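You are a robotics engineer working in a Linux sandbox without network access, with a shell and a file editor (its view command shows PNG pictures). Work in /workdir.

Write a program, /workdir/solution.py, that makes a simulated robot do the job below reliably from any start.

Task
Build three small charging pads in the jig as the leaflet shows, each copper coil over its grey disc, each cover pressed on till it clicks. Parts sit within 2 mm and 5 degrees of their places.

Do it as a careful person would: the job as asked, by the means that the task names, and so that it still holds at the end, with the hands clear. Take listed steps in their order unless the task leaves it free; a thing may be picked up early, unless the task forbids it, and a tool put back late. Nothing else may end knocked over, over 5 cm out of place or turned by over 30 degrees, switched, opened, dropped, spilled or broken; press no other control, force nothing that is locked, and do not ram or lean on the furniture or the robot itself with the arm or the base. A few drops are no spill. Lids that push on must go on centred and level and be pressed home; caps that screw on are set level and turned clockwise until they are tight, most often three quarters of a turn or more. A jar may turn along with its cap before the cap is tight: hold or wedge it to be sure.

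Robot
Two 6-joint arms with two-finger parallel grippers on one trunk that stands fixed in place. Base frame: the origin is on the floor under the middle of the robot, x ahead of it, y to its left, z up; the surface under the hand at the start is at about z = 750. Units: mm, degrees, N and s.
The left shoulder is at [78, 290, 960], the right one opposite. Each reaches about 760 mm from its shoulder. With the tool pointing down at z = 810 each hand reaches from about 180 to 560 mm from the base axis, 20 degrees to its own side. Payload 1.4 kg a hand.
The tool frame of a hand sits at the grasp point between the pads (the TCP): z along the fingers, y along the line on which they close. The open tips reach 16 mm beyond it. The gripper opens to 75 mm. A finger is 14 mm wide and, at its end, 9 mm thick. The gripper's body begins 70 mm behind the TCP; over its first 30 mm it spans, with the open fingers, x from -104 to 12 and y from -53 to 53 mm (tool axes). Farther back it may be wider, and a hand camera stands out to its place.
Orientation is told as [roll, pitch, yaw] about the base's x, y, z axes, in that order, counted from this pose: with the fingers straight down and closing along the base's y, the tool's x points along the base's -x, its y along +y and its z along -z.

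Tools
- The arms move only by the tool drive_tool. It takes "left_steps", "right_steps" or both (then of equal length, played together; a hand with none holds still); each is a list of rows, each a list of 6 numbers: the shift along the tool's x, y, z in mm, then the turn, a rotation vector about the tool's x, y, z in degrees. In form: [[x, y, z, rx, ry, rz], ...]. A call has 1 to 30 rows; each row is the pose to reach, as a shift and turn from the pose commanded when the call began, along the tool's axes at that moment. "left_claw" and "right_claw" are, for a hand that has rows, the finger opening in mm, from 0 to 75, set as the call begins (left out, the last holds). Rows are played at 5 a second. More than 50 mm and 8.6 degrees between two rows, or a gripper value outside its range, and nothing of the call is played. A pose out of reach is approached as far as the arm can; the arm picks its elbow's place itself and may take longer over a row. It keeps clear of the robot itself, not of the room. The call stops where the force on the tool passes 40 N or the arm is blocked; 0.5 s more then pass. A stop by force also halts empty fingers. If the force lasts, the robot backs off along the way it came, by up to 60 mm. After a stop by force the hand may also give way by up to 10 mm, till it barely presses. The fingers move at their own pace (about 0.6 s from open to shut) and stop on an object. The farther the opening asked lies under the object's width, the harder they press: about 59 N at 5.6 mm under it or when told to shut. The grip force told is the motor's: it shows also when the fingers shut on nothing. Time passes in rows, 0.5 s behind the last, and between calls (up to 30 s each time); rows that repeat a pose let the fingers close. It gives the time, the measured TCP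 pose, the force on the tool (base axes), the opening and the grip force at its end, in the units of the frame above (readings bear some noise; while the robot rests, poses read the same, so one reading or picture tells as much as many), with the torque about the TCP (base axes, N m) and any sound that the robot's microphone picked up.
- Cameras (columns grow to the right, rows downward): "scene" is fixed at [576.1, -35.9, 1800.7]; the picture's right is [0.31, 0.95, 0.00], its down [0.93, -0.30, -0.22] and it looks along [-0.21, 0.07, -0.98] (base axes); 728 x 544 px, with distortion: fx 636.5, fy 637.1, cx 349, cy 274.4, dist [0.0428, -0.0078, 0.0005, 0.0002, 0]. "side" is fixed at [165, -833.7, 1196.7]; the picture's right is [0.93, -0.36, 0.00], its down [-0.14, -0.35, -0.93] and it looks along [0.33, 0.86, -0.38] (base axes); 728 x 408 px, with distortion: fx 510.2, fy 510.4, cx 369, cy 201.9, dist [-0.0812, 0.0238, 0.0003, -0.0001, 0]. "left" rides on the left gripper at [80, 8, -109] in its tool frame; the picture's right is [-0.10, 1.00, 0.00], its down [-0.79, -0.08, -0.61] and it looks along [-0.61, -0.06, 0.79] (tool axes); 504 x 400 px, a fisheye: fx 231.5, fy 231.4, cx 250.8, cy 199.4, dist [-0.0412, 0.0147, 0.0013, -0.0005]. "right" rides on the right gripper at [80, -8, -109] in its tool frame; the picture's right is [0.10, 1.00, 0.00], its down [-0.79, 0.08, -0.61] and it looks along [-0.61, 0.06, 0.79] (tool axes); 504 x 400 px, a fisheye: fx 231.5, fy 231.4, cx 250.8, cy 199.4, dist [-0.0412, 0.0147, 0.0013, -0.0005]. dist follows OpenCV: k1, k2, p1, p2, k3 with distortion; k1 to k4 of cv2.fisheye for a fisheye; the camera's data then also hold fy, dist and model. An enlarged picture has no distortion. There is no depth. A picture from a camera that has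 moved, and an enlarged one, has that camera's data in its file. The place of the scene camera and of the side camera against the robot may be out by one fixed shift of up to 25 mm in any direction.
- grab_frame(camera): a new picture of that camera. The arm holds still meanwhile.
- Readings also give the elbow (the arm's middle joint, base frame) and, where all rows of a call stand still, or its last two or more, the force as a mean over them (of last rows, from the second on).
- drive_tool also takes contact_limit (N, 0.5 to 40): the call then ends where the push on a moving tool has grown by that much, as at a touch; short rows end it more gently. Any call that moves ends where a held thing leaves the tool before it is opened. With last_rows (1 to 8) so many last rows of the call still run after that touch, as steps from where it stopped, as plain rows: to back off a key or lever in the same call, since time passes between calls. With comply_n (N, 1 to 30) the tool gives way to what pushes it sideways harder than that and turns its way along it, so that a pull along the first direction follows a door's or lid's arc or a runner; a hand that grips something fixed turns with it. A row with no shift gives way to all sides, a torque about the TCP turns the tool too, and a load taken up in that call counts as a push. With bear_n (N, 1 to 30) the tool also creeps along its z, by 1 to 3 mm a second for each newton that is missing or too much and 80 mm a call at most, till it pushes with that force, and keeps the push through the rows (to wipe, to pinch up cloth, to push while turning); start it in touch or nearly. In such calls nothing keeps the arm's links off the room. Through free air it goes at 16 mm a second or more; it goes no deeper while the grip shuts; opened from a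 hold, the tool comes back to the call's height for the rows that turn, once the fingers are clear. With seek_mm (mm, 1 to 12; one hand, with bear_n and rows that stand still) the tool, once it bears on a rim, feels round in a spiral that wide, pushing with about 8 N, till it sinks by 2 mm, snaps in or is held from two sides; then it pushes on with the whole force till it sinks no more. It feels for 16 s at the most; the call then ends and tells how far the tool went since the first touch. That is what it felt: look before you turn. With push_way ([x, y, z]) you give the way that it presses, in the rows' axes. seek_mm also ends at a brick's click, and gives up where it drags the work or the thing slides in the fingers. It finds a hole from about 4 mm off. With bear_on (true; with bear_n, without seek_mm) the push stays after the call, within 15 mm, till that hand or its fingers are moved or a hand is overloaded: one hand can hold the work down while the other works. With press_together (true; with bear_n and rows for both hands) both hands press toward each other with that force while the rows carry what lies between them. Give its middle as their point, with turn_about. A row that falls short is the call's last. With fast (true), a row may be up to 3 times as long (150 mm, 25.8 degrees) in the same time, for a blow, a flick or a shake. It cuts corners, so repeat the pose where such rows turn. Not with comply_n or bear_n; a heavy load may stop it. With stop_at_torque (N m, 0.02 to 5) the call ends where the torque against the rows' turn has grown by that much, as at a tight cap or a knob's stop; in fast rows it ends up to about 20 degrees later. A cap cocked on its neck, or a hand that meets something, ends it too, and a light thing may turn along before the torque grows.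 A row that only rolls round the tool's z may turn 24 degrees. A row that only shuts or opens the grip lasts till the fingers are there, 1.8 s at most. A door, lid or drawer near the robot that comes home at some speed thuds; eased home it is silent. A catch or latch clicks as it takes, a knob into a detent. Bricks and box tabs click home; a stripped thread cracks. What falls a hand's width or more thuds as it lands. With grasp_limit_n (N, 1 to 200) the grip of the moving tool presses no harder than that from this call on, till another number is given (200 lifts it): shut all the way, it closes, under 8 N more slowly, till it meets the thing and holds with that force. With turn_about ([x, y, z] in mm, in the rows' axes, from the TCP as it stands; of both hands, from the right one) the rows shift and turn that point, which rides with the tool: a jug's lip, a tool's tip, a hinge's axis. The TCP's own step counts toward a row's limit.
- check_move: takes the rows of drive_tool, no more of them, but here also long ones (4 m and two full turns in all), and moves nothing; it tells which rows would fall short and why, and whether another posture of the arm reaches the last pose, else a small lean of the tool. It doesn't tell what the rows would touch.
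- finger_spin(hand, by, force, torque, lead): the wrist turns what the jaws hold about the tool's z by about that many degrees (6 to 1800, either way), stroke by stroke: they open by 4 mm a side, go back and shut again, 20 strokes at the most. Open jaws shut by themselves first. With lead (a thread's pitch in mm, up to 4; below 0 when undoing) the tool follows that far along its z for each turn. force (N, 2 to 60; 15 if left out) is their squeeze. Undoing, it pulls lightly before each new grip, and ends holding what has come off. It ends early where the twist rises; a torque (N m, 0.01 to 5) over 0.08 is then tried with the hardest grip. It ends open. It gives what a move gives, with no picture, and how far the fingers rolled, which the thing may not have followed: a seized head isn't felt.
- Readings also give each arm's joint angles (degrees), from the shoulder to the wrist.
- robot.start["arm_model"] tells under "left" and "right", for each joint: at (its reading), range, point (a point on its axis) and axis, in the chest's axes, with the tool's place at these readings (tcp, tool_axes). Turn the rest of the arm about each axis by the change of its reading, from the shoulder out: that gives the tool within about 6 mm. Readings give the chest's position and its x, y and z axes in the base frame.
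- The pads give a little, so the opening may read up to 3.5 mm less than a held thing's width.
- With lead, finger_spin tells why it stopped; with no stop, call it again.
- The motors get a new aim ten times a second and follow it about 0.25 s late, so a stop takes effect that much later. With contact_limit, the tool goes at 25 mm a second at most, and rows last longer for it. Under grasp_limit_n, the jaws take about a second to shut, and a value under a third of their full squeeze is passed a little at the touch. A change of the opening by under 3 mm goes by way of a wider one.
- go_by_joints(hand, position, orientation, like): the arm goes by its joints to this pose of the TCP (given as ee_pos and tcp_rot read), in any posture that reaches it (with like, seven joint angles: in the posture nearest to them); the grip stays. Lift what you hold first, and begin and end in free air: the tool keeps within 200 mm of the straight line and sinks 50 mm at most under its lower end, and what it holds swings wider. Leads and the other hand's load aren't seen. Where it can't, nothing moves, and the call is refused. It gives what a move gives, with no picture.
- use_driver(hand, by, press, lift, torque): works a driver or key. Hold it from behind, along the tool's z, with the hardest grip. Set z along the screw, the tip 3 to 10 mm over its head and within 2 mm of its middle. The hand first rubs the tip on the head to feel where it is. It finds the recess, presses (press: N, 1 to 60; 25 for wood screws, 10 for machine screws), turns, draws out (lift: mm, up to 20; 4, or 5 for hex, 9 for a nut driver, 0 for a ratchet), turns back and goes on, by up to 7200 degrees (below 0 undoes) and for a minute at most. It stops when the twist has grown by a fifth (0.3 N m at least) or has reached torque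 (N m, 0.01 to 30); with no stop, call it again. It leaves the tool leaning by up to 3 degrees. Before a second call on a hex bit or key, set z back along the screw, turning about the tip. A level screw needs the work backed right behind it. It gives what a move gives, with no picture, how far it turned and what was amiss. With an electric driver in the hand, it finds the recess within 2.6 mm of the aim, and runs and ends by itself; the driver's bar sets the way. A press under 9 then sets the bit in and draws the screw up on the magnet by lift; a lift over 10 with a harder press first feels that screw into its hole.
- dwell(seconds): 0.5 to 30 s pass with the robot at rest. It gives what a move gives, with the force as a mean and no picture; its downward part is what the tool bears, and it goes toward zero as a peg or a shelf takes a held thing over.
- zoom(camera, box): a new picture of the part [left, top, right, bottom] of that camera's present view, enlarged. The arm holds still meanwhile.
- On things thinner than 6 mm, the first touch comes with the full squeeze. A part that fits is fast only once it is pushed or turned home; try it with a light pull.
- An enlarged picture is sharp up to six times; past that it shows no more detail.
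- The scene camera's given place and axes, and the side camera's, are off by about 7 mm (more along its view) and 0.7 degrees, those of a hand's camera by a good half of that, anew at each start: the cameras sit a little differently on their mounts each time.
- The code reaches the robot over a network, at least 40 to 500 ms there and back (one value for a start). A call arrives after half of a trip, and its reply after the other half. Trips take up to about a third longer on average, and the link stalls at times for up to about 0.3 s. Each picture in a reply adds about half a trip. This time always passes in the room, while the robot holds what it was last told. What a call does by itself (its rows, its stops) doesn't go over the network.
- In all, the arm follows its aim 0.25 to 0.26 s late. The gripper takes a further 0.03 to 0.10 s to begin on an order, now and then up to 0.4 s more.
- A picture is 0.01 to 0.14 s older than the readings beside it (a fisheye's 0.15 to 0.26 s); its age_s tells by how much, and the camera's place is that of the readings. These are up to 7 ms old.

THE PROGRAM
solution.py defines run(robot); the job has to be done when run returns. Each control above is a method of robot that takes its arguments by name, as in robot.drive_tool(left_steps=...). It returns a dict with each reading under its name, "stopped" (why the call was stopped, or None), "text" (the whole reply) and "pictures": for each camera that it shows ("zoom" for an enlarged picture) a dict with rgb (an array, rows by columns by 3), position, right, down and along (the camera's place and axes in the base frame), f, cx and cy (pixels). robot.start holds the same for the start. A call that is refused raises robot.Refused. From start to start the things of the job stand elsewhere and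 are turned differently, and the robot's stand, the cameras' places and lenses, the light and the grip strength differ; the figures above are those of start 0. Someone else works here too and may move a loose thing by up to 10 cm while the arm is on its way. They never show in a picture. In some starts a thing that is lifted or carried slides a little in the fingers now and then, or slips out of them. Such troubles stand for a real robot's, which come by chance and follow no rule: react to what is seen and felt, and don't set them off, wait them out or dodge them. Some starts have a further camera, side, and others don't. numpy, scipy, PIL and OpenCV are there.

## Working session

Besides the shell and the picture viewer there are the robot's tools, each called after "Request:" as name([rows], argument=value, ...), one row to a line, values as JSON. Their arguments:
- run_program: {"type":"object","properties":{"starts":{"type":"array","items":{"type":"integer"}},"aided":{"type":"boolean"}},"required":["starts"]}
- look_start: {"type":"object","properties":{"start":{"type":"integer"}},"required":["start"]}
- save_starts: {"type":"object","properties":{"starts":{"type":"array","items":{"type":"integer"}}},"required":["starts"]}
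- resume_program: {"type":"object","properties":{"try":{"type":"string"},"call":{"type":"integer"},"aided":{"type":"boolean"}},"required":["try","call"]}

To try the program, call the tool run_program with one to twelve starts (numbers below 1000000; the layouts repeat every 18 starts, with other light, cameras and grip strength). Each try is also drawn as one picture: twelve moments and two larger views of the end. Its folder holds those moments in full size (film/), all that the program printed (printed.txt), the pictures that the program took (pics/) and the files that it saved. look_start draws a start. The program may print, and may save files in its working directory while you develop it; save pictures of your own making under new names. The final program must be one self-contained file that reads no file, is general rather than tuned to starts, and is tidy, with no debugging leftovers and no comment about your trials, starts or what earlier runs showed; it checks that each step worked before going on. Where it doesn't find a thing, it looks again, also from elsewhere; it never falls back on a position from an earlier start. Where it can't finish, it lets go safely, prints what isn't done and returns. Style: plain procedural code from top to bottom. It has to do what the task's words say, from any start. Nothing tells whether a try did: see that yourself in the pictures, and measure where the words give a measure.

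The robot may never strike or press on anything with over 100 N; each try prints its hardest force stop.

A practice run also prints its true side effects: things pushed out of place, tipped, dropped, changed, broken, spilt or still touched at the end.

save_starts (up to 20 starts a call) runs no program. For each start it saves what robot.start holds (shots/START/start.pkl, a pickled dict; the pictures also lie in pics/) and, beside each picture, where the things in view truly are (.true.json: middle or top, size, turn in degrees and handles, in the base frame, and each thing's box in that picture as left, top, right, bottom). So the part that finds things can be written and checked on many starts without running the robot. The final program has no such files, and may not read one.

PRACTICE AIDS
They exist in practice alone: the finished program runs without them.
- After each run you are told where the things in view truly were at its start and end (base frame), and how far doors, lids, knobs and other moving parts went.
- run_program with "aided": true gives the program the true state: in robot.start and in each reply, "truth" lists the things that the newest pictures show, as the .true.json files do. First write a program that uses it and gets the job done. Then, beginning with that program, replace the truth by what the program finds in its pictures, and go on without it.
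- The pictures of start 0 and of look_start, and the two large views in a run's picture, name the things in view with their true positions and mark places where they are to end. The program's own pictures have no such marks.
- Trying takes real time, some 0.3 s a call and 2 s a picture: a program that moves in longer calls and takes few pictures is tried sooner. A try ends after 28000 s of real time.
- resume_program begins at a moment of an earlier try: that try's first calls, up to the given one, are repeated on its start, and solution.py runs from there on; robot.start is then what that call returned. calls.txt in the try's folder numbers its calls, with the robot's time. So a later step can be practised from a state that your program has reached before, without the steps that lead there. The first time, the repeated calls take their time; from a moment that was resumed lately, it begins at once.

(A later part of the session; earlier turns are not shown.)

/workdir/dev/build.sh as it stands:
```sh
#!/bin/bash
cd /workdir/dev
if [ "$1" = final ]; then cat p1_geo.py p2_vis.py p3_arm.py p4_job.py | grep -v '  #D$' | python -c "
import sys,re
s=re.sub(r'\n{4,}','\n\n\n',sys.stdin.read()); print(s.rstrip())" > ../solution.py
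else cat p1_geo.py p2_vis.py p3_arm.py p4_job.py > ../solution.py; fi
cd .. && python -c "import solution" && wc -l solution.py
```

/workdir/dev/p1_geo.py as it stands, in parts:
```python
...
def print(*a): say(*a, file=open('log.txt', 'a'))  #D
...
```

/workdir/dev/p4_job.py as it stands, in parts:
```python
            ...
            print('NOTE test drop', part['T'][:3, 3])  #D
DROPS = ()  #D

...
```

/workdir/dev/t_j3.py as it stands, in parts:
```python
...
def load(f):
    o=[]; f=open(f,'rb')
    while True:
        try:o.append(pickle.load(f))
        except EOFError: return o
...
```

Request:
run_program(starts=[100,101,102,103,104,105,106,107,108,109,110,111])

```text
start 100: the program ran to its end; ended at 1287 s after 691 calls; force stops 0; side effects: none; picture: runs/035_start100/film.png
truly, at the start (base frame, mm): bottom shell middle [403.0, 329.0, 771.0], turned -10.0 degrees; ferrite disc middle [541.0, 190.0, 767.0], turned -91.0 degrees; copper coil middle [537.0, -38.0, 767.0], turned -91.0 degrees; circuit board middle [463.0, 102.0, 768.0], turned -91.0 degrees; bottom shell middle [501.0, 312.0, 771.0], turned -10.0 degrees; ferrite disc middle [540.0, 114.0, 767.0], turned -91.0 degrees; copper coil middle [536.0, -114.0, 767.0], turned -91.0 degrees; circuit board middle [461.0, 2.0, 768.0], turned -91.0 degrees; bottom shell middle [600.0, 296.0, 771.0], turned -10.0 degrees; ferrite disc middle [539.0, 38.0, 767.0], turned -91.0 degrees; copper coil middle [535.0, -190.0, 767.0], turned -91.0 degrees; circuit board middle [459.0, -98.0, 768.0], turned -91.0 degrees; top cover middle [340.0, -322.0, 771.0], turned 3.0 degrees; top cover middle [440.0, -318.0, 771.0], turned 3.0 degrees; top cover middle [540.0,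 -313.0, 771.0], turned 3.0 degrees; post cap middle [325.0, 445.0, 757.0], turned -90.0 degrees
truly, at the end (base frame, mm): bottom shell middle [350.0, -110.0, 773.0], turned -90.0 degrees; ferrite disc middle [366.0, 91.0, 773.0], turned -79.0 degrees; copper coil middle [366.0, 90.0, 775.0], turned -124.0 degrees; circuit board middle [331.0, 90.0, 774.0], turned -90.0 degrees; bottom shell middle [350.0, 90.0, 773.0], turned -90.0 degrees; ferrite disc middle [367.0, -9.0, 773.0], turned -77.0 degrees; copper coil middle [366.0, -110.0, 775.0], turned -114.0 degrees; circuit board middle [331.0, -110.0, 774.0], turned -90.0 degrees; bottom shell middle [350.0, -10.0, 773.0], turned -90.0 degrees; ferrite disc middle [366.0, -110.0, 773.0], turned -57.0 degrees; copper coil middle [367.0, -9.0, 775.0], turned -101.0 degrees; circuit board middle [332.0, -9.0, 774.0], turned -90.0 degrees; top cover middle [356.0, 90.0, 776.0], turned -90.0 degrees; top cover middle [356.0, -10.0, 776.0], turned -90.0 degrees; top cover middle [356.0, -110.0, 776.0], turned -90.0 degrees; post cap middle [325.0, 445.0, 757.0], turned -90.0 degrees
Pad 1 is built.
Pad 2 is built.
Pad 3 is built.

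start 101: the program ran to its end; ended at 1143 s after 684 calls; force stops 0; side effects: none; picture: runs/035_start101/film.png
truly, at the start (base frame, mm): bottom shell middle [353.0, 393.0, 771.0], turned 3.0 degrees; ferrite disc middle [546.0, 288.0, 767.0], turned -90.0 degrees; copper coil middle [545.0, 60.0, 767.0], turned -90.0 degrees; circuit board middle [469.0, 199.0, 768.0], turned -90.0 degrees; bottom shell middle [453.0, 398.0, 771.0], turned 3.0 degrees; ferrite disc middle [546.0, 212.0, 767.0], turned -90.0 degrees; copper coil middle [545.0, -16.0, 767.0], turned -90.0 degrees; circuit board middle [469.0, 99.0, 768.0], turned -90.0 degrees; bottom shell middle [552.0, 403.0, 771.0], turned 3.0 degrees; ferrite disc middle [546.0, 136.0, 767.0], turned -90.0 degrees; copper coil middle [545.0, -92.0, 767.0], turned -90.0 degrees; circuit board middle [468.0, -1.0, 768.0], turned -90.0 degrees; top cover middle [325.0, -199.0, 771.0], turned -8.0 degrees; top cover middle [424.0, -213.0, 771.0], turned -8.0 degrees; top cover middle [523.0, -228.0, 771.0], turned -8.0 degrees; cover board middle [424.0, -214.0, 758.0], turned -98.0 degrees
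truly, at the end (base frame, mm): bottom shell middle [350.0, 190.0, 773.0], turned -90.0 degrees; ferrite disc middle [367.0, 190.0, 773.0], turned -90.0 degrees; copper coil middle [367.0, 190.0, 775.0], turned -56.0 degrees; circuit board middle [332.0, 190.0, 774.0], turned -90.0 degrees; bottom shell middle [350.0, 90.0, 773.0], turned -90.0 degrees; ferrite disc middle [367.0, 90.0, 773.0], turned -82.0 degrees; copper coil middle [367.0, -9.0, 775.0], turned -125.0 degrees; circuit board middle [332.0, 90.0, 774.0], turned -90.0 degrees; bottom shell middle [350.0, -10.0, 773.0], turned -90.0 degrees; ferrite disc middle [367.0, -9.0, 773.0], turned -74.0 degrees; copper coil middle [367.0, 90.0, 775.0], turned -114.0 degrees; circuit board middle [332.0, -10.0, 774.0], turned -89.0 degrees; top cover middle [356.0, 190.0, 776.0], turned 90.0 degrees; top cover middle [356.0, 90.0, 776.0], turned 90.0 degrees; top cover middle [356.0, -10.0, 776.0], turned 91.0 degrees; post cap middle [325.0, 545.0, 757.0], turned -90.0 degrees
Pad 1 is built.
Pad 2 is built.
Pad 3 is built.

start 102: the program ran to its end; ended at 1356 s after 678 calls; force stops 0; side effects: none; picture: runs/035_start102/film.png
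truly, at the start (base frame, mm): bottom shell middle [338.0, 373.0, 771.0], turned 3.0 degrees; ferrite disc middle [535.0, 243.0, 767.0], turned -90.0 degrees; copper coil middle [533.0, 15.0, 767.0], turned -90.0 degrees; circuit board middle [457.0, 154.0, 768.0], turned -90.0 degrees; bottom shell middle [438.0, 378.0, 771.0], turned 3.0 degrees; ferrite disc middle [534.0, 167.0, 767.0], turned -90.0 degrees; copper coil middle [533.0, -61.0, 767.0], turned -90.0 degrees; circuit board middle [457.0, 54.0, 768.0], turned -90.0 degrees; bottom shell middle [538.0, 383.0, 771.0], turned 3.0 degrees; ferrite disc middle [534.0, 91.0, 767.0], turned -90.0 degrees; copper coil middle [532.0, -137.0, 767.0], turned -90.0 degrees; circuit board middle [456.0, -46.0, 768.0], turned -90.0 degrees; top cover middle [334.0, -278.0, 771.0], turned 8.0 degrees; top cover middle [433.0, -264.0, 771.0], turned 8.0 degrees; top cover middle [532.0, -250.0, 771.0], turned 8.0 degrees; post cap middle [325.0, 495.0, 757.0], turned -90.0 degrees
truly, at the end (base frame, mm): bottom shell middle [350.0, -60.0, 773.0], turned -90.0 degrees; ferrite disc middle [367.0, 141.0, 773.0], turned -79.0 degrees; copper coil middle [366.0, 141.0, 775.0], turned -57.0 degrees; circuit board middle [331.0, 141.0, 774.0], turned -90.0 degrees; bottom shell middle [350.0, 140.0, 773.0], turned -90.0 degrees; ferrite disc middle [366.0, 39.0, 773.0], turned -71.0 degrees; copper coil middle [367.0, -60.0, 775.0], turned -117.0 degrees; circuit board middle [331.0, 40.0, 774.0], turned -90.0 degrees; bottom shell middle [350.0, 40.0, 773.0], turned -90.0 degrees; ferrite disc middle [367.0, -60.0, 773.0], turned -59.0 degrees; copper coil middle [366.0, 40.0, 775.0], turned -108.0 degrees;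 circuit board middle [332.0, -60.0, 774.0], turned -90.0 degrees; top cover middle [356.0, 140.0, 776.0], turned 90.0 degrees; top cover middle [356.0, 40.0, 776.0], turned -90.0 degrees; top cover middle [356.0, -60.0, 776.0], turned -90.0 degrees; post cap middle [325.0, 495.0, 757.0], turned -90.0 degrees
Pad 1 is built.
Pad 2 is built.
Pad 3 is built.

start 103: the program ran to its end; ended at 1212 s after 751 calls; force stops 0; side effects: none; picture: runs/035_start103/film.png
truly, at the start (base frame, mm): bottom shell middle [440.0, 278.0, 771.0], turned -11.0 degrees; ferrite disc middle [590.0, 130.0, 767.0], turned -90.0 degrees; copper coil middle [590.0, -98.0, 767.0], turned -90.0 degrees; circuit board middle [513.0, 40.0, 768.0], turned -90.0 degrees; bottom shell middle [539.0, 259.0, 771.0], turned -11.0 degrees; ferrite disc middle [590.0, 54.0, 767.0], turned -90.0 degrees; copper coil middle [590.0, -174.0, 767.0], turned -90.0 degrees; circuit board middle [513.0, -60.0, 768.0], turned -90.0 degrees; bottom shell middle [637.0, 241.0, 771.0], turned -11.0 degrees; ferrite disc middle [590.0, -22.0, 767.0], turned -90.0 degrees; copper coil middle [590.0, -250.0, 767.0], turned -90.0 degrees; circuit board middle [513.0, -160.0, 768.0], turned -90.0 degrees; top cover middle [386.0, -384.0, 771.0], turned 1.0 degrees; top cover middle [486.0, -382.0, 771.0], turned 1.0 degrees; top cover middle [585.0, -381.0, 771.0], turned 1.0 degrees; post cap middle [375.0, 395.0, 757.0], turned -90.0 degrees
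truly, at the end (base frame, mm): bottom shell middle [400.0, -160.0, 773.0], turned -90.0 degrees; ferrite disc middle [416.0, -160.0, 773.0], turned -105.0 degrees; copper coil middle [416.0, -160.0, 775.0], turned -105.0 degrees; circuit board middle [382.0, 40.0, 774.0], turned -90.0 degrees; bottom shell middle [400.0, -60.0, 773.0], turned -90.0 degrees; ferrite disc middle [417.0, 40.0, 773.0], turned -58.0 degrees; copper coil middle [417.0, -59.0, 775.0], turned -103.0 degrees; circuit board middle [382.0, -59.0, 774.0], turned -90.0 degrees; bottom shell middle [400.0, 40.0, 773.0], turned -90.0 degrees; ferrite disc middle [417.0, -59.0, 773.0], turned -122.0 degrees; copper coil middle [417.0, 40.0, 775.0], turned -100.0 degrees; circuit board middle [381.0, -160.0, 774.0], turned -90.0 degrees; top cover middle [406.0, 40.0, 776.0], turned -90.0 degrees; top cover middle [406.0, -60.0, 776.0], turned -90.0 degrees; top cover middle [406.0, -160.0, 776.0], turned -90.0 degrees; arm collar middle [375.0, 515.0, 765.0], turned -90.0 degrees
Pad 1 is built.
Pad 2 is built.
Pad 3 is built.

start 104: the program ran to its end; ended at 1408 s after 710 calls; force stops 0; side effects: none; picture: runs/035_start104/film.png
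truly, at the start (base frame, mm): bottom shell middle [343.0, 361.0, 771.0], turned -7.0 degrees; ferrite disc middle [526.0, 228.0, 767.0], turned -89.0 degrees; copper coil middle [530.0, 0.0, 767.0], turned -89.0 degrees; circuit board middle [451.0, 137.0, 768.0], turned -89.0 degrees; bottom shell middle [442.0, 349.0, 771.0], turned -7.0 degrees; ferrite disc middle [528.0, 152.0, 767.0], turned -89.0 degrees; copper coil middle [532.0, -76.0, 767.0], turned -89.0 degrees; circuit board middle [453.0, 37.0, 768.0], turned -89.0 degrees; bottom shell middle [542.0, 337.0, 771.0], turned -7.0 degrees; ferrite disc middle [529.0, 76.0, 767.0], turned -89.0 degrees; copper coil middle [533.0, -152.0, 767.0], turned -89.0 degrees; circuit board middle [454.0, -63.0, 768.0], turned -89.0 degrees; top cover middle [428.0, -263.0, 771.0], turned 0.0 degrees; top cover middle [528.0, -263.0, 771.0], turned 0.0 degrees; top cover middle [628.0, -264.0, 771.0], turned 0.0 degrees; shell board middle [443.0, 356.0, 758.0], turned -97.0 degrees
truly, at the end (base frame, mm): bottom shell middle [350.0, -60.0, 773.0], turned -90.0 degrees; ferrite disc middle [366.0, 140.0, 773.0], turned -79.0 degrees; copper coil middle [366.0, 140.0, 775.0], turned -124.0 degrees; circuit board middle [331.0, 140.0, 774.0], turned -90.0 degrees; bottom shell middle [350.0, 140.0, 773.0], turned -90.0 degrees; ferrite disc middle [367.0, 41.0, 773.0], turned -68.0 degrees; copper coil middle [366.0, -60.0, 775.0], turned -112.0 degrees; circuit board middle [331.0, 40.0, 774.0], turned -90.0 degrees; bottom shell middle [350.0, 40.0, 773.0], turned -90.0 degrees; ferrite disc middle [366.0, -60.0, 773.0], turned -59.0 degrees; copper coil middle [366.0, 40.0, 775.0], turned -103.0 degrees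; circuit board middle [331.0, -59.0, 774.0], turned -90.0 degrees; top cover middle [356.0, 140.0, 776.0], turned -90.0 degrees; top cover middle [356.0, 40.0, 776.0], turned 90.0 degrees; top cover middle [356.0, -60.0, 776.0], turned -90.0 degrees; post cap middle [325.0, 495.0, 757.0], turned -90.0 degrees
Pad 1 is built.
Pad 2 is built.
Pad 3 is built.

start 105: the program ran to its end; ended at 1326 s after 667 calls; force stops 0; side effects: none; picture: runs/035_start105/film.png
truly, at the start (base frame, mm): bottom shell middle [336.0, 231.0, 771.0], turned 4.0 degrees; ferrite disc middle [531.0, 121.0, 767.0], turned -90.0 degrees; copper coil middle [531.0, -107.0, 767.0], turned -90.0 degrees; circuit board middle [454.0, 31.0, 768.0], turned -90.0 degrees; bottom shell middle [436.0, 238.0, 771.0], turned 4.0 degrees; ferrite disc middle [531.0, 45.0, 767.0], turned -90.0 degrees; copper coil middle [531.0, -183.0, 767.0], turned -90.0 degrees; circuit board middle [454.0, -69.0, 768.0], turned -90.0 degrees; bottom shell middle [536.0, 244.0, 771.0], turned 4.0 degrees; ferrite disc middle [531.0, -31.0, 767.0], turned -90.0 degrees; copper coil middle [531.0, -259.0, 767.0], turned -90.0 degrees; circuit board middle [454.0, -169.0, 768.0], turned -90.0 degrees; top cover middle [315.0, -373.0, 771.0], turned -4.0 degrees; top cover middle [415.0, -379.0, 771.0], turned -4.0 degrees; top cover middle [515.0, -385.0, 771.0], turned -4.0 degrees; shell board middle [436.0, 244.0, 758.0], turned -86.0 degrees
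truly, at the end (base frame, mm): bottom shell middle [350.0, -60.0, 773.0], turned -90.0 degrees; ferrite disc middle [366.0, 40.0, 773.0], turned -70.0 degrees; copper coil middle [367.0, -159.0, 775.0], turned -111.0 degrees; circuit board middle [331.0, 40.0, 774.0], turned -90.0 degrees; bottom shell middle [350.0, -160.0, 773.0], turned -90.0 degrees; ferrite disc middle [366.0, -60.0, 773.0], turned -57.0 degrees; copper coil middle [366.0, -60.0, 775.0], turned -102.0 degrees; circuit board middle [331.0, -59.0, 774.0], turned -90.0 degrees; bottom shell middle [350.0, 40.0, 773.0], turned -90.0 degrees; ferrite disc middle [367.0, -160.0, 773.0], turned -122.0 degrees; copper coil middle [366.0, 40.0, 775.0], turned -94.0 degrees; circuit board middle [332.0, -160.0, 774.0], turned -90.0 degrees; top cover middle [356.0, 40.0, 776.0], turned -90.0 degrees; top cover middle [356.0, -60.0, 776.0], turned -90.0 degrees; top cover middle [356.0, -160.0, 776.0], turned -90.0 degrees; post cap middle [325.0, 395.0, 757.0], turned -90.0 degrees
Pad 1 is built.
Pad 2 is built.
Pad 3 is built.

start 106: the program ran to its end; ended at 1420 s after 786 calls; force stops 0; side effects: none; picture: runs/035_start106/film.png
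truly, at the start (base frame, mm): bottom shell middle [417.0, 228.0, 771.0], turned 1.0 degrees; ferrite disc middle [594.0, 122.0, 767.0], turned -90.0 degrees; copper coil middle [594.0, -106.0, 767.0], turned -90.0 degrees; circuit board middle [517.0, 32.0, 768.0], turned -90.0 degrees; bottom shell middle [517.0, 229.0, 771.0], turned 1.0 degrees; ferrite disc middle [594.0, 46.0, 767.0], turned -90.0 degrees; copper coil middle [594.0, -182.0, 767.0], turned -90.0 degrees; circuit board middle [517.0, -68.0, 768.0], turned -90.0 degrees; bottom shell middle [617.0, 230.0, 771.0], turned 1.0 degrees; ferrite disc middle [594.0, -30.0, 767.0], turned -90.0 degrees; copper coil middle [594.0, -258.0, 767.0], turned -90.0 degrees; circuit board middle [517.0, -168.0, 768.0], turned -90.0 degrees; top cover middle [373.0, -380.0, 771.0], turned 1.0 degrees; top cover middle [473.0, -378.0, 771.0], turned 1.0 degrees; top cover middle [573.0, -376.0, 771.0], turned 1.0 degrees; post cap middle [375.0, 395.0, 757.0], turned -90.0 degrees
truly, at the end (base frame, mm): bottom shell middle [400.0, -60.0, 773.0], turned -90.0 degrees; ferrite disc middle [416.0, -159.0, 773.0], turned -105.0 degrees; copper coil middle [416.0, -160.0, 775.0], turned -102.0 degrees; circuit board middle [381.0, 40.0, 774.0], turned -90.0 degrees; bottom shell middle [400.0, -160.0, 773.0], turned -90.0 degrees; ferrite disc middle [416.0, 40.0, 773.0], turned -57.0 degrees; copper coil middle [416.0, -60.0, 775.0], turned -103.0 degrees; circuit board middle [381.0, -60.0, 774.0], turned -90.0 degrees; bottom shell middle [400.0, 40.0, 773.0], turned -90.0 degrees; ferrite disc middle [416.0, -60.0, 773.0], turned -123.0 degrees; copper coil middle [417.0, 40.0, 775.0], turned -100.0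 degrees; circuit board middle [381.0, -160.0, 774.0], turned -90.0 degrees; top cover middle [406.0, 40.0, 776.0], turned -90.0 degrees; top cover middle [406.0, -60.0, 776.0], turned -90.0 degrees; top cover middle [406.0, -160.0, 776.0], turned -90.0 degrees; post cap middle [375.0, 395.0, 757.0], turned -90.0 degrees
Pad 1 is built.
Pad 2 is built.
Pad 3 is built.

start 107: the program ran to its end; ended at 1190 s after 724 calls; force stops 0; side effects: none; picture: runs/035_start107/film.png
truly, at the start (base frame, mm): bottom shell middle [380.0, 241.0, 771.0], turned 5.0 degrees; ferrite disc middle [540.0, 130.0, 767.0], turned -90.0 degrees; copper coil middle [540.0, -98.0, 767.0], turned -90.0 degrees; circuit board middle [463.0, 40.0, 768.0], turned -90.0 degrees; bottom shell middle [480.0, 250.0, 771.0], turned 5.0 degrees; ferrite disc middle [540.0, 54.0, 767.0], turned -90.0 degrees; copper coil middle [540.0, -174.0, 767.0], turned -90.0 degrees; circuit board middle [463.0, -60.0, 768.0], turned -90.0 degrees; bottom shell middle [579.0, 259.0, 771.0], turned 5.0 degrees; ferrite disc middle [540.0, -22.0, 767.0], turned -90.0 degrees; copper coil middle [540.0, -250.0, 767.0], turned -90.0 degrees; circuit board middle [463.0, -160.0, 768.0], turned -90.0 degrees; top cover middle [368.0, -376.0, 771.0], turned 0.0 degrees; top cover middle [468.0, -377.0, 771.0], turned 0.0 degrees; top cover middle [568.0, -378.0, 771.0], turned 0.0 degrees; post cap middle [325.0, 395.0, 757.0], turned -90.0 degrees
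truly, at the end (base frame, mm): bottom shell middle [350.0, 40.0, 773.0], turned -90.0 degrees; ferrite disc middle [366.0, 40.0, 773.0], turned -67.0 degrees; copper coil middle [366.0, -60.0, 775.0], turned -100.0 degrees; circuit board middle [332.0, 41.0, 774.0], turned -90.0 degrees; bottom shell middle [350.0, -160.0, 773.0], turned -90.0 degrees; ferrite disc middle [366.0, -59.0, 773.0], turned -56.0 degrees; copper coil middle [367.0, -160.0, 775.0], turned -101.0 degrees; circuit board middle [331.0, -60.0, 774.0], turned -90.0 degrees; bottom shell middle [350.0, -60.0, 773.0], turned -90.0 degrees; ferrite disc middle [367.0, -160.0, 773.0], turned -122.0 degrees; copper coil middle [367.0, 40.0, 775.0], turned -100.0 degrees; circuit board middle [332.0, -160.0, 774.0], turned -90.0 degrees; top cover middle [356.0, 40.0, 776.0], turned -90.0 degrees; top cover middle [356.0, -60.0, 776.0], turned -90.0 degrees; top cover middle [356.0, -160.0, 776.0], turned -91.0 degrees; arm collar middle [325.0, 515.0, 765.0], turned -90.0 degrees
Pad 1 is built.
Pad 2 is built.
Pad 3 is built.

start 108: the program ran to its end; ended at 1137 s after 600 calls; force stops 0; side effects: none; picture: runs/035_start108/film.png
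truly, at the start (base frame, mm): bottom shell middle [365.0, 333.0, 771.0], turned -4.0 degrees; ferrite disc middle [526.0, 177.0, 767.0], turned -89.0 degrees; copper coil middle [528.0, -51.0, 767.0], turned -89.0 degrees; circuit board middle [450.0, 86.0, 768.0], turned -89.0 degrees; bottom shell middle [465.0, 327.0, 771.0], turned -4.0 degrees; ferrite disc middle [527.0, 101.0, 767.0], turned -89.0 degrees; copper coil middle [529.0, -127.0, 767.0], turned -89.0 degrees; circuit board middle [451.0, -14.0, 768.0], turned -89.0 degrees; bottom shell middle [564.0, 320.0, 771.0], turned -4.0 degrees; ferrite disc middle [527.0, 25.0, 767.0], turned -89.0 degrees; copper coil middle [529.0, -203.0, 767.0], turned -89.0 degrees; circuit board middle [452.0, -114.0, 768.0], turned -89.0 degrees; top cover middle [364.0, -322.0, 771.0], turned -4.0 degrees; top cover middle [464.0, -329.0, 771.0], turned -4.0 degrees; top cover middle [563.0, -336.0, 771.0], turned -4.0 degrees; post cap middle [325.0, 445.0, 757.0], turned -90.0 degrees
truly, at the end (base frame, mm): bottom shell middle [350.0, 90.0, 773.0], turned -90.0 degrees; ferrite disc middle [366.0, 90.0, 773.0], turned -81.0 degrees; copper coil middle [367.0, -9.0, 775.0], turned -114.0 degrees; circuit board middle [331.0, 90.0, 774.0], turned -90.0 degrees; bottom shell middle [350.0, -9.0, 773.0], turned -90.0 degrees; ferrite disc middle [367.0, -9.0, 773.0], turned -66.0 degrees; copper coil middle [366.0, 91.0, 775.0], turned -100.0 degrees; circuit board middle [332.0, -9.0, 774.0], turned -90.0 degrees; bottom shell middle [350.0, -110.0, 773.0], turned -90.0 degrees; ferrite disc middle [367.0, -109.0, 773.0], turned -56.0 degrees; copper coil middle [367.0, -109.0, 775.0], turned -99.0 degrees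; circuit board middle [332.0, -109.0, 774.0], turned -90.0 degrees; top cover middle [356.0, 90.0, 776.0], turned -90.0 degrees; top cover middle [356.0, -10.0, 776.0], turned -90.0 degrees; top cover middle [356.0, -110.0, 776.0], turned 90.0 degrees; post cap middle [325.0, 445.0, 757.0], turned -90.0 degrees
Pad 1 is built.
Pad 2 is built.
Pad 3 is built.

start 109: the program ran to its end; ended at 1754 s after 800 calls; force stops 0; side effects: none; picture: runs/035_start109/film.png
truly, at the start (base frame, mm): bottom shell middle [389.0, 327.0, 771.0], turned -6.0 degrees; ferrite disc middle [588.0, 194.0, 767.0], turned -90.0 degrees; copper coil middle [586.0, -34.0, 767.0], turned -90.0 degrees; circuit board middle [510.0, 105.0, 768.0], turned -90.0 degrees; bottom shell middle [488.0, 317.0, 771.0], turned -6.0 degrees; ferrite disc middle [587.0, 118.0, 767.0], turned -90.0 degrees; copper coil middle [585.0, -110.0, 767.0], turned -90.0 degrees; circuit board middle [509.0, 5.0, 768.0], turned -90.0 degrees; bottom shell middle [588.0, 307.0, 771.0], turned -6.0 degrees; ferrite disc middle [586.0, 42.0, 767.0], turned -90.0 degrees; copper coil middle [585.0, -186.0, 767.0], turned -90.0 degrees; circuit board middle [508.0, -95.0, 768.0], turned -90.0 degrees; top cover middle [411.0, -331.0, 771.0], turned 8.0 degrees; top cover middle [510.0, -316.0, 771.0], turned 8.0 degrees; top cover middle [609.0, -302.0, 771.0], turned 8.0 degrees; cover board middle [510.0, -317.0, 758.0], turned -82.0 degrees
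truly, at the end (base frame, mm): bottom shell middle [400.0, -110.0, 773.0], turned -90.0 degrees; ferrite disc middle [417.0, -110.0, 773.0], turned -108.0 degrees; copper coil middle [417.0, -110.0, 775.0], turned -121.0 degrees; circuit board middle [382.0, 90.0, 774.0], turned -91.0 degrees; bottom shell middle [400.0, -9.0, 773.0], turned -90.0 degrees; ferrite disc middle [417.0, 90.0, 773.0], turned -70.0 degrees; copper coil middle [417.0, 90.0, 775.0], turned -102.0 degrees; circuit board middle [382.0, -9.0, 774.0], turned -89.0 degrees; bottom shell middle [400.0, 90.0, 773.0], turned -90.0 degrees; ferrite disc middle [417.0, -9.0, 773.0], turned -57.0 degrees; copper coil middle [417.0, -9.0, 775.0], turned -102.0 degrees; circuit board middle [382.0, -110.0, 774.0], turned -90.0 degrees; top cover middle [406.0, 90.0, 776.0], turned 90.0 degrees; top cover middle [406.0, -9.0, 776.0], turned -90.0 degrees; top cover middle [406.0, -110.0, 776.0], turned 90.0 degrees; post cap middle [375.0, 445.0, 757.0], turned -90.0 degrees
Pad 1 is built.
Pad 2 is built.
Pad 3 is built.

start 110: the program ran to its end; ended at 1215 s after 716 calls; force stops 0; side effects: none; picture: runs/035_start110/film.png
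truly, at the start (base frame, mm): bottom shell middle [405.0, 317.0, 771.0], turned 3.0 degrees; ferrite disc middle [578.0, 193.0, 767.0], turned -90.0 degrees; copper coil middle [579.0, -35.0, 767.0], turned -90.0 degrees; circuit board middle [501.0, 103.0, 768.0], turned -90.0 degrees; bottom shell middle [505.0, 322.0, 771.0], turned 3.0 degrees; ferrite disc middle [578.0, 117.0, 767.0], turned -90.0 degrees; copper coil middle [579.0, -111.0, 767.0], turned -90.0 degrees; circuit board middle [501.0, 3.0, 768.0], turned -90.0 degrees; bottom shell middle [605.0, 327.0, 771.0], turned 3.0 degrees; ferrite disc middle [578.0, 41.0, 767.0], turned -90.0 degrees; copper coil middle [579.0, -187.0, 767.0], turned -90.0 degrees; circuit board middle [502.0, -97.0, 768.0], turned -90.0 degrees; top cover middle [399.0, -314.0, 771.0], turned 3.0 degrees; top cover middle [499.0, -308.0, 771.0], turned 3.0 degrees; top cover middle [598.0, -303.0, 771.0], turned 3.0 degrees; post cap middle [375.0, 445.0, 757.0], turned -90.0 degrees
truly, at the end (base frame, mm): bottom shell middle [400.0, -110.0, 773.0], turned -90.0 degrees; ferrite disc middle [416.0, 90.0, 773.0], turned -81.0 degrees; copper coil middle [417.0, -110.0, 775.0], turned -124.0 degrees; circuit board middle [381.0, 90.0, 774.0], turned -90.0 degrees; bottom shell middle [400.0, -10.0, 773.0], turned -90.0 degrees; ferrite disc middle [417.0, -110.0, 773.0], turned -110.0 degrees; copper coil middle [416.0, -10.0, 775.0], turned -103.0 degrees; circuit board middle [381.0, -10.0, 774.0], turned -90.0 degrees; bottom shell middle [400.0, 90.0, 773.0], turned -90.0 degrees; ferrite disc middle [416.0, -10.0, 773.0], turned -55.0 degrees; copper coil middle [416.0, 90.0, 775.0], turned -103.0 degrees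; circuit board middle [382.0, -110.0, 774.0], turned -90.0 degrees; top cover middle [406.0, 90.0, 776.0], turned 90.0 degrees; top cover middle [406.0, -10.0, 776.0], turned -90.0 degrees; top cover middle [406.0, -110.0, 776.0], turned 90.0 degrees; post cap middle [375.0, 445.0, 757.0], turned -90.0 degrees
Pad 1 is built.
Pad 2 is built.
Pad 3 is built.

start 111: the program ran to its end; ended at 1380 s after 767 calls; force stops 0; side effects: none; picture: runs/035_start111/film.png
truly, at the start (base frame, mm): bottom shell middle [383.0, 365.0, 771.0], turned 5.0 degrees; ferrite disc middle [587.0, 216.0, 767.0], turned -89.0 degrees; copper coil middle [591.0, -12.0, 767.0], turned -89.0 degrees; circuit board middle [512.0, 125.0, 768.0], turned -89.0 degrees; bottom shell middle [482.0, 374.0, 771.0], turned 5.0 degrees; ferrite disc middle [588.0, 140.0, 767.0], turned -89.0 degrees; copper coil middle [592.0, -88.0, 767.0], turned -89.0 degrees; circuit board middle [513.0, 25.0, 768.0], turned -89.0 degrees; bottom shell middle [582.0, 382.0, 771.0], turned 5.0 degrees; ferrite disc middle [590.0, 64.0, 767.0], turned -89.0 degrees; copper coil middle [593.0, -164.0, 767.0], turned -89.0 degrees; circuit board middle [515.0, -75.0, 768.0], turned -89.0 degrees; top cover middle [461.0, -283.0, 771.0], turned 3.0 degrees; top cover middle [561.0, -279.0, 771.0], turned 3.0 degrees; top cover middle [660.0, -274.0, 771.0], turned 3.0 degrees; peg board middle [560.0, 26.0, 761.0], turned -89.0 degrees
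truly, at the end (base frame, mm): bottom shell middle [400.0, -60.0, 773.0], turned -90.0 degrees; ferrite disc middle [417.0, 140.0, 773.0], turned -79.0 degrees; copper coil middle [416.0, -60.0, 775.0], turned -120.0 degrees; circuit board middle [382.0, 140.0, 774.0], turned -90.0 degrees; bottom shell middle [400.0, 140.0, 773.0], turned -90.0 degrees; ferrite disc middle [417.0, 40.0, 773.0], turned -78.0 degrees; copper coil middle [417.0, 40.0, 775.0], turned -102.0 degrees; circuit board middle [381.0, -60.0, 774.0], turned -90.0 degrees; bottom shell middle [400.0, 40.0, 773.0], turned -90.0 degrees; ferrite disc middle [417.0, -60.0, 773.0], turned -61.0 degrees; copper coil middle [417.0, 140.0, 775.0], turned -73.0 degrees; circuit board middle [382.0, 41.0, 774.0], turned -90.0 degrees; top cover middle [406.0, 140.0, 776.0], turned 90.0 degrees; top cover middle [406.0, 40.0, 776.0], turned -90.0 degrees; top cover middle [406.0, -60.0, 776.0], turned 90.0 degrees; post cap middle [375.0, 495.0, 757.0], turned -90.0 degrees
Pad 1 is built.
Pad 2 is built.
Pad 3 is built.
```

```bash
cd /workdir; head -12 runs/035_start100/calls.txt; ls runs/035_start100 runs/035_start100/pics | head -30; for d in runs/035_*; do echo $d $(ls $d/pics | wc -l) $(ls $d/pics | grep -c scene); done; cat runs/035_start100/printed.txt
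```

```text
1 1.0 s go_by_joints
2 2.6 s go_by_joints
3 3.0 s zoom
4 5.3 s zoom
5 5.8 s zoom
6 6.4 s zoom
7 7.0 s zoom
8 7.5 s zoom
9 20.5 s drive_tool
10 21.8 s drive_tool
11 22.0 s zoom
12 23.7 s drive_tool
runs/035_start100:
calls.txt
film
film.png
pics
printed.txt
solution.py

runs/035_start100/pics:
000_left.json
000_left.png
000_right.json
000_right.png
000_scene.json
000_scene.png
000_side.json
000_side.png
003_zoom.json
003_zoom.png
004_zoom.json
004_zoom.png
006_zoom.json
006_zoom.png
007_zoom.json
007_zoom.png
008_zoom.json
008_zoom.png
009_zoom.json
009_zoom.png
013_zoom.json
runs/035_start100 818 2
runs/035_start101 816 2
runs/035_start102 812 2
runs/035_start103 894 2
runs/035_start104 838 2
runs/035_start105 780 2
runs/035_start106 926 2
runs/035_start107 860 2
runs/035_start108 718 2
runs/035_start109 948 2
runs/035_start110 842 2
runs/035_start111 890 2
Pad 1 is built.
Pad 2 is built.
Pad 3 is built.
```

View /workdir/runs/035_start111/film.png

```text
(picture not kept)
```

```bash
cd /workdir; cat > dev/t_search.py <<'E'
import sys,glob,json
for d in sys.argv[1:]:
    n=[int(f.split('/')[-1].split('_')[0]) for f in glob.glob(d+'/pics/*_zoom.json') if json.load(open(f))['position'][2]>1400]
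    n=sorted(n); print(d, len(n)/6, n[6::6])
E
python dev/t_search.py runs/035_*
```

```text
runs/035_start100 3.0 [99, 360]
runs/035_start101 1.0 []
runs/035_start102 1.0 []
runs/035_start103 1.0 []
runs/035_start104 2.0 [364]
runs/035_start105 1.0 []
runs/035_start106 2.0 [379]
runs/035_start107 1.0 []
runs/035_start108 1.0 []
runs/035_start109 2.0 [202]
runs/035_start110 1.0 []
runs/035_start111 3.0 [430, 456]
```

```bash
cd /workdir; cat > dev/t_around.py <<'E'
import sys,glob,json,cv2,numpy as np
rows=[]
for a in sys.argv[1:]:
    d,n=a.split(':'); n=int(n); d='/workdir/runs/'+d
    F=sorted((int(f.split('/')[-1].split('_')[0]),f) for f in glob.glob(d+'/pics/*_zoom.json'))
    hand=[(k,f) for k,f in F if json.load(open(f))['position'][2]<1400]
    pick=[x for x in hand if x[0]<n][-4:][::-1][::2][::-1]+[x for x in hand if x[0]<n][-2:-1]+[x for x in hand if x[0]>n][:1]
    ims=[]
    for k,f in pick:
        im=cv2.resize(cv2.imread(f[:-4]+'png'),(330,330),interpolation=cv2.INTER_AREA); cv2.putText(im,d[-3:]+' #%d'%k,(4,16),0,0.55,(0,255,255),2); ims.append(im)
    rows.append(np.hstack(ims))
cv2.imwrite('/workdir/a.png',np.vstack(rows))
E
python dev/t_around.py 035_start100:99 035_start100:360 035_start104:364 035_start106:379; cp a.png b.png; python dev/t_around.py 035_start109:202 035_start111:430 035_start111:456
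```

```text
(no output)
```

View /workdir/b.png

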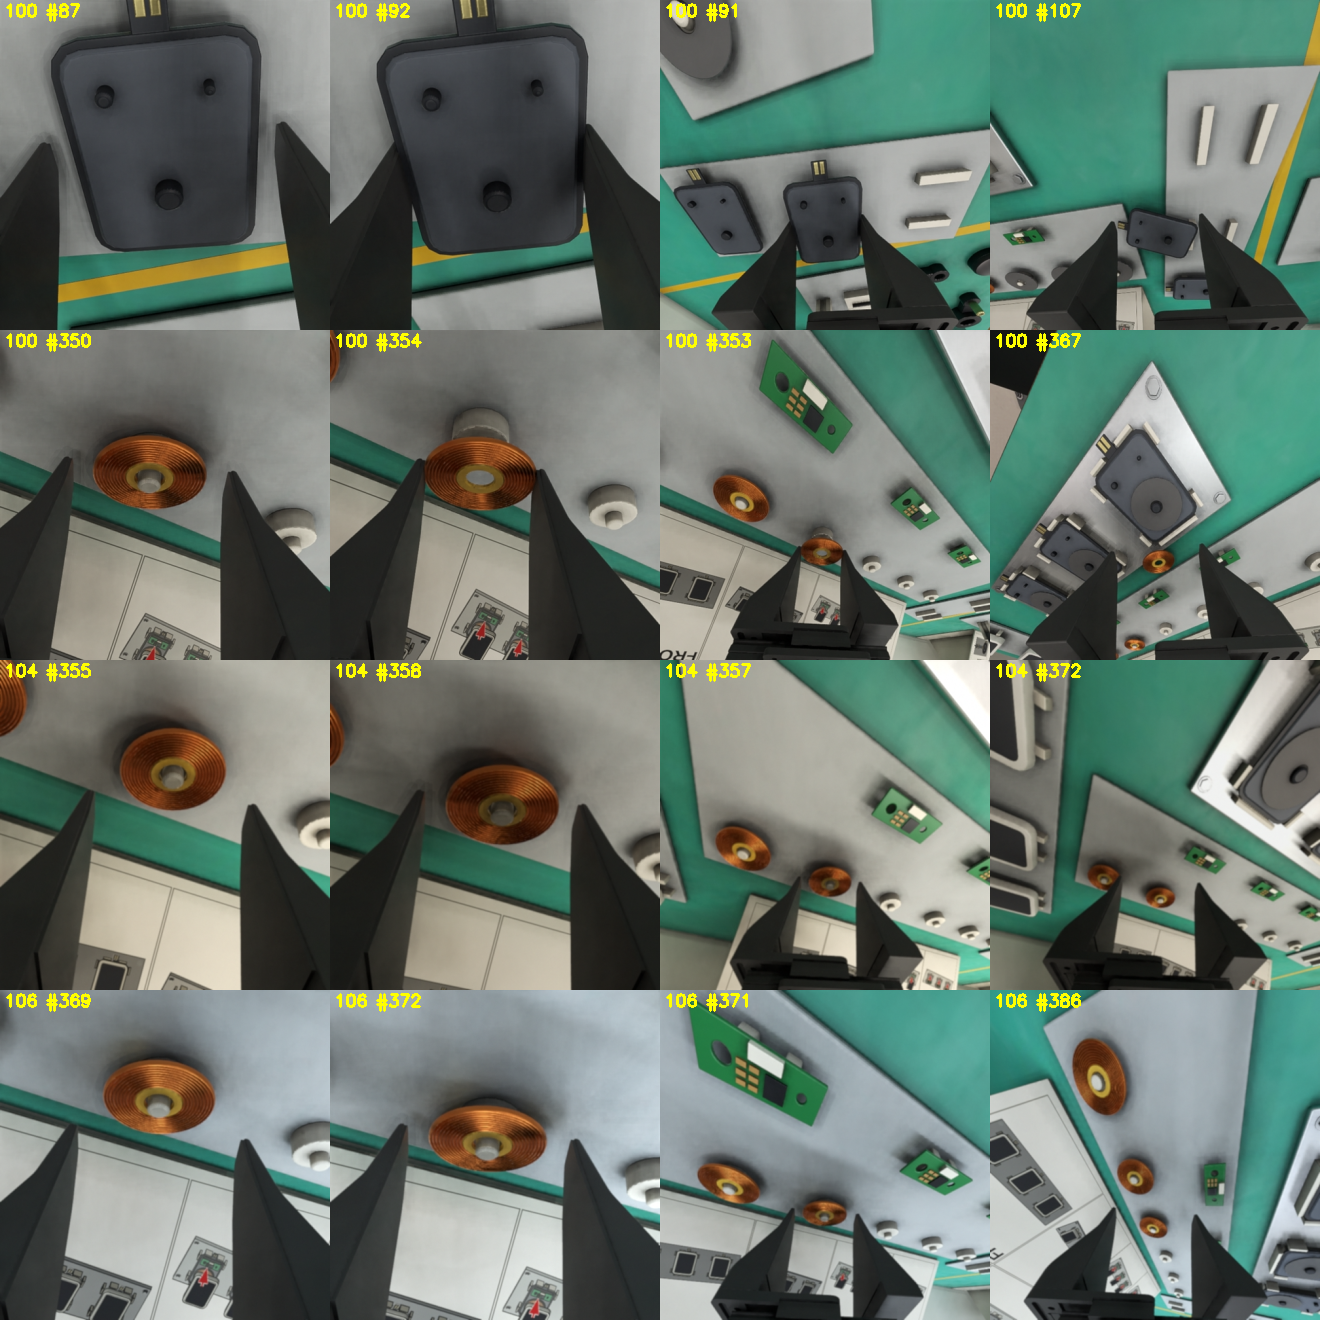

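View /workdir/a.png

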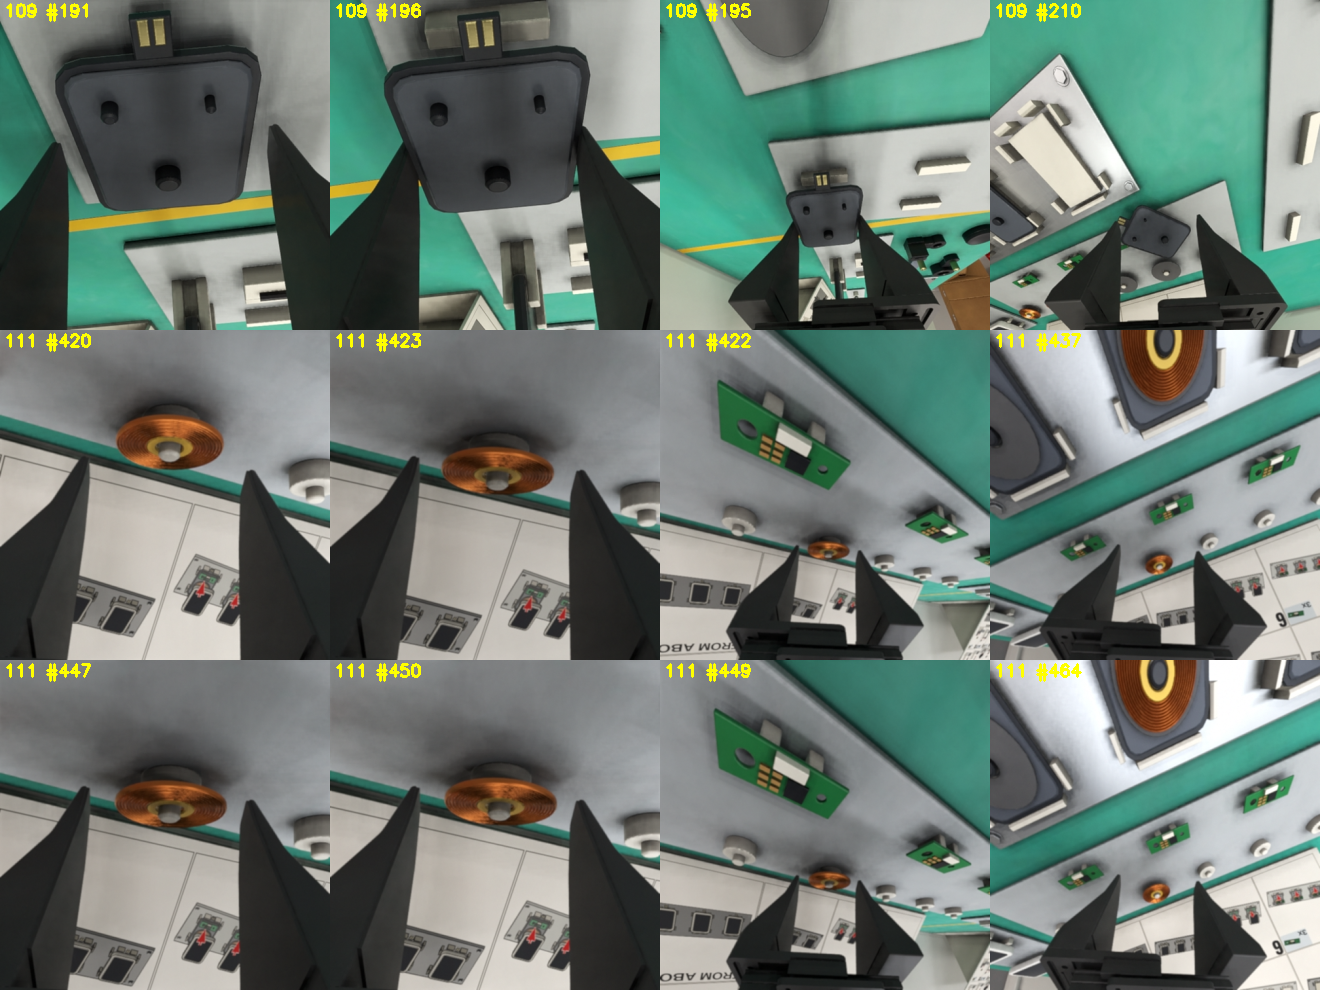

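```bash
cd /workdir; for f in runs/02[689]_*/log.txt runs/033_*/log.txt; do awk -v f=${f:5:11} '/^==/{h=$0; s=""; c=""} /servo/{s=$0} /closed/{c=$2; ls=s} /NOTE slipped/{ gsub(/ +/," ",h); gsub(/ +/," ",ls); print f, $3, $4, "z", $NF, "closed", c, substr(h, index(h,"(")-6, 26), ls}' $f; done | cut -c1-170; for s in 104:358 106:372 111:423 111:450; do sed -n "$((${s#*:}-4)),$((${s#*:}+5))p" runs/035_start${s%:*}/calls.txt | awk '{printf "%s %s %s; ", $1,$2,substr($4,1,5)}'; echo; done
```

```text
026_start37 coil 22.1 z 825.77] closed 39.0 right (25, 0, -1.9) 31 620  servo [ 0.09 0.07 0.18 -0.29 -0.64 0.74]
026_start39 coil 23.6 z 796.15] closed 39.3 right (25, 0, -1.9) 34 750  servo [-0.19 -0.41 -0.51 0.46 -0.87 -0.48]
026_start43 disc 29.8 z ] closed 44.4  left (25, 0, -2.4) 31 403  servo [-0.37 -0.36 -0.48 0.25 -0.59 0.27]
028_start38 disc 25.5 z 833.45] closed 43.7  left (30, 0, 0, -2.4) 37   servo [-1. -0.1 0.8 0.03 -0.91 0.01]
028_start41 cover 43.3 z 801.07] closed 55.3 right (0, 0, 0, 1.5) 3 131  servo [-0.57 -0.72 -0.38 0.18 0.1 0.25]
028_start44 shell 38.2 z 820.88] closed 55.1  left (10, 0, 0, -4.5) 13   servo [-0.17 0.35 0.35 0.21 0.37 -0.2 ]
028_start44 coil 22.4 z 808.91] closed 38.3 right (20, 0, 0, -1.9) 25   servo [ 0.58 0.06 0.8 0.19 -0.62 -0.31]
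028_start52 disc 19.9 z 830.58] closed 43.2  left (30, 0, 0, -2.4) 38   servo [-1.3 -0.52 -0.38 0.07 -1.2 -0.29]
028_start52 cover 30.7 z 826.02] closed 55.4 right (0, 0, 0, 1.5) 4 147  servo [-0.51 0.28 0.34 0.01 0.37 -0.17]
029_start54 disc 23.0 z 799.86] closed 43.4 right (5, 0, 0, -2.4) 13 5  servo [ 0.21 0.55 1.72 -0.34 0.27 -0.62]
029_start54 coil 17.7 z 817.77] closed 39.1 right (0, 0, 0, -1.9) 18 1  servo [-0.09 -0.3 -0.15 0.23 -1.05 -0.53]
029_start57 disc 27.7 z ] closed 43.4  left (0, 0, 0, -2.4) 10 4  servo [-0.41 -0.89 0.68 0.38 -0.23 0.43]
029_start57 coil 23.4 z 789.13] closed 39.3 right (30, 0, 0, -1.9) 37   servo [ 1.06 -0.76 -0.06 0. -0.97 0.2 ]
029_start57 board 28.3 z 835.75] closed 44.5  left (35, 0, 0, -2.2) 43   servo [ 0.15 0.39 -1.31 -0.02 -0.1 -0.21]
029_start57 board 36.0 z 802.93] closed 44.1  left (35, 0, 0, -2.2) 52   servo [ 0.61 0.2 0.09 -0.24 0.13 -0.08]
029_start57 board 27.8 z 829.31] closed 43.9  left (35, 0, -4, -2.2) 48  servo [-0.38 0.55 -0.08 -0.04 0.09 -0.58]
029_start61 disc 28.0 z 783.27] closed 43.7  left (10, 0, 0, -2.4) 34   servo [ 0.08 -1.14 0.32 -0.14 0.07 -0.28]
029_start61 coil 23.5 z 795.78] closed 38.9 right (30, 0, 0, -1.9) 38   servo [-1.1 -0.34 0.79 0.24 -1.24 -0.12]
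029_start61 board 28.0 z ] closed 44.8 right (30, 0, 0, -2.2) 58   servo [ 0.13 0.32 -1. -0.16 1.33 -0.31]
029_start62 coil 22.8 z 794.13] closed 38.3 right (20, 0, 0, -1.9) 41   servo [ 1.25 0.09 -0.9 -0.07 -0.83 -0.12]
033_start67 shell 43.4 z 825.79] closed 54.9  left (0, 0, 0, 0, -4.5) 5  servo [ 0.36 0.52 -0.58 0.28 0.2 0.23]
033_start67 cover 43.4 z 837.22] closed 55.5 right (0, 0, 0, 0, 4.4) 20  servo [-0.21 -0.18 -0.6 0. 0.26 -0.15]
033_start77 disc 25.8 z 832.96] closed 43.6 right (20, 0, 0, 0, -2.4)   servo [ 0.27 0. -0.19 0.06 0.07 -0.16]
354 663.3 zoom; 355 670.7 drive; 356 671.0 zoom; 357 671.3 zoom; 358 677.9 drive; 359 678.2 zoom; 360 678.6 zoom; 361 683.7 drive; 362 683.9 zoom; 363 684.4 zoom; 
368 637.8 drive; 369 637.9 zoom; 370 638.0 zoom; 371 642.0 drive; 372 643.4 drive; 373 646.5 drive; 374 646.6 zoom; 375 646.8 zoom; 376 653.5 drive; 377 654.1 zoom; 
419 710.5 drive; 420 711.1 zoom; 421 711.2 zoom; 422 718.4 drive; 423 718.9 zoom; 424 722.5 drive; 425 723.1 zoom; 426 723.2 zoom; 427 727.1 drive; 428 727.2 zoom; 
446 760.5 drive; 447 760.6 zoom; 448 760.8 zoom; 449 765.6 drive; 450 765.7 zoom; 451 765.8 zoom; 452 770.4 drive; 453 771.5 drive; 454 774.6 drive; 455 774.7 zoom; 
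```

```bash
cd /workdir; for s in 104 106 111; do echo "## $s"; awk '{k=substr($4,1,1)} {t[NR]=$2; c[NR]=k} END{for(i=20;i<=NR-5;i++){ok=1; for(j=0;j<6;j++) if(c[i+j]!="z") ok=0; if(ok && c[i-1]!="z"){for(j=i-14;j<=i;j++) printf "%d%s(%.1f) ", j,c[j],t[j]-t[j-1]; print ""}}}' runs/035_start$s/calls.txt; done; ls runs/035_start111/pics | grep png | awk -F_ '$1>=415 && $1<=440' | tr '\n' ' '
```

```text
## 104
308z(0.3) 309d(7.4) 310z(0.8) 311d(4.0) 312z(0.7) 313z(0.4) 314d(4.2) 315z(0.3) 316z(0.5) 317d(2.6) 318d(1.9) 319g(0.9) 320d(3.1) 321d(6.1) 322z(0.5) 
## 106
324z(0.1) 325d(7.7) 326z(0.6) 327d(3.3) 328z(0.6) 329z(0.1) 330d(4.1) 331z(0.6) 332z(0.2) 333d(2.3) 334d(1.5) 335g(0.9) 336d(2.8) 337d(6.1) 338z(0.5) 
## 111
374z(0.1) 375d(7.3) 376z(0.6) 377d(3.2) 378z(0.6) 379z(0.1) 380d(3.8) 381z(0.1) 382z(0.1) 383d(2.3) 384d(1.6) 385g(0.8) 386d(2.8) 387d(6.5) 388z(0.2) 
399d(3.9) 400z(0.6) 401z(0.1) 402d(4.3) 403z(0.1) 404z(0.1) 405d(2.6) 406z(0.1) 407z(0.1) 408d(2.3) 409d(1.7) 410g(0.8) 411d(2.8) 412d(6.6) 413z(0.7) 
415_zoom.png 417_zoom.png 419_zoom.png 420_zoom.png 422_zoom.png 423_zoom.png 430_zoom.png 431_zoom.png 432_zoom.png 433_zoom.png 434_zoom.png 435_zoom.png 437_zoom.png 438_zoom.png 
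```

```bash
cd /workdir/dev; sed -i "s/^DROPS = ()  #D/DROPS = ('board', 'cover')  #D/" p4_job.py; ./build.sh
```

```text
1864 solution.py
```

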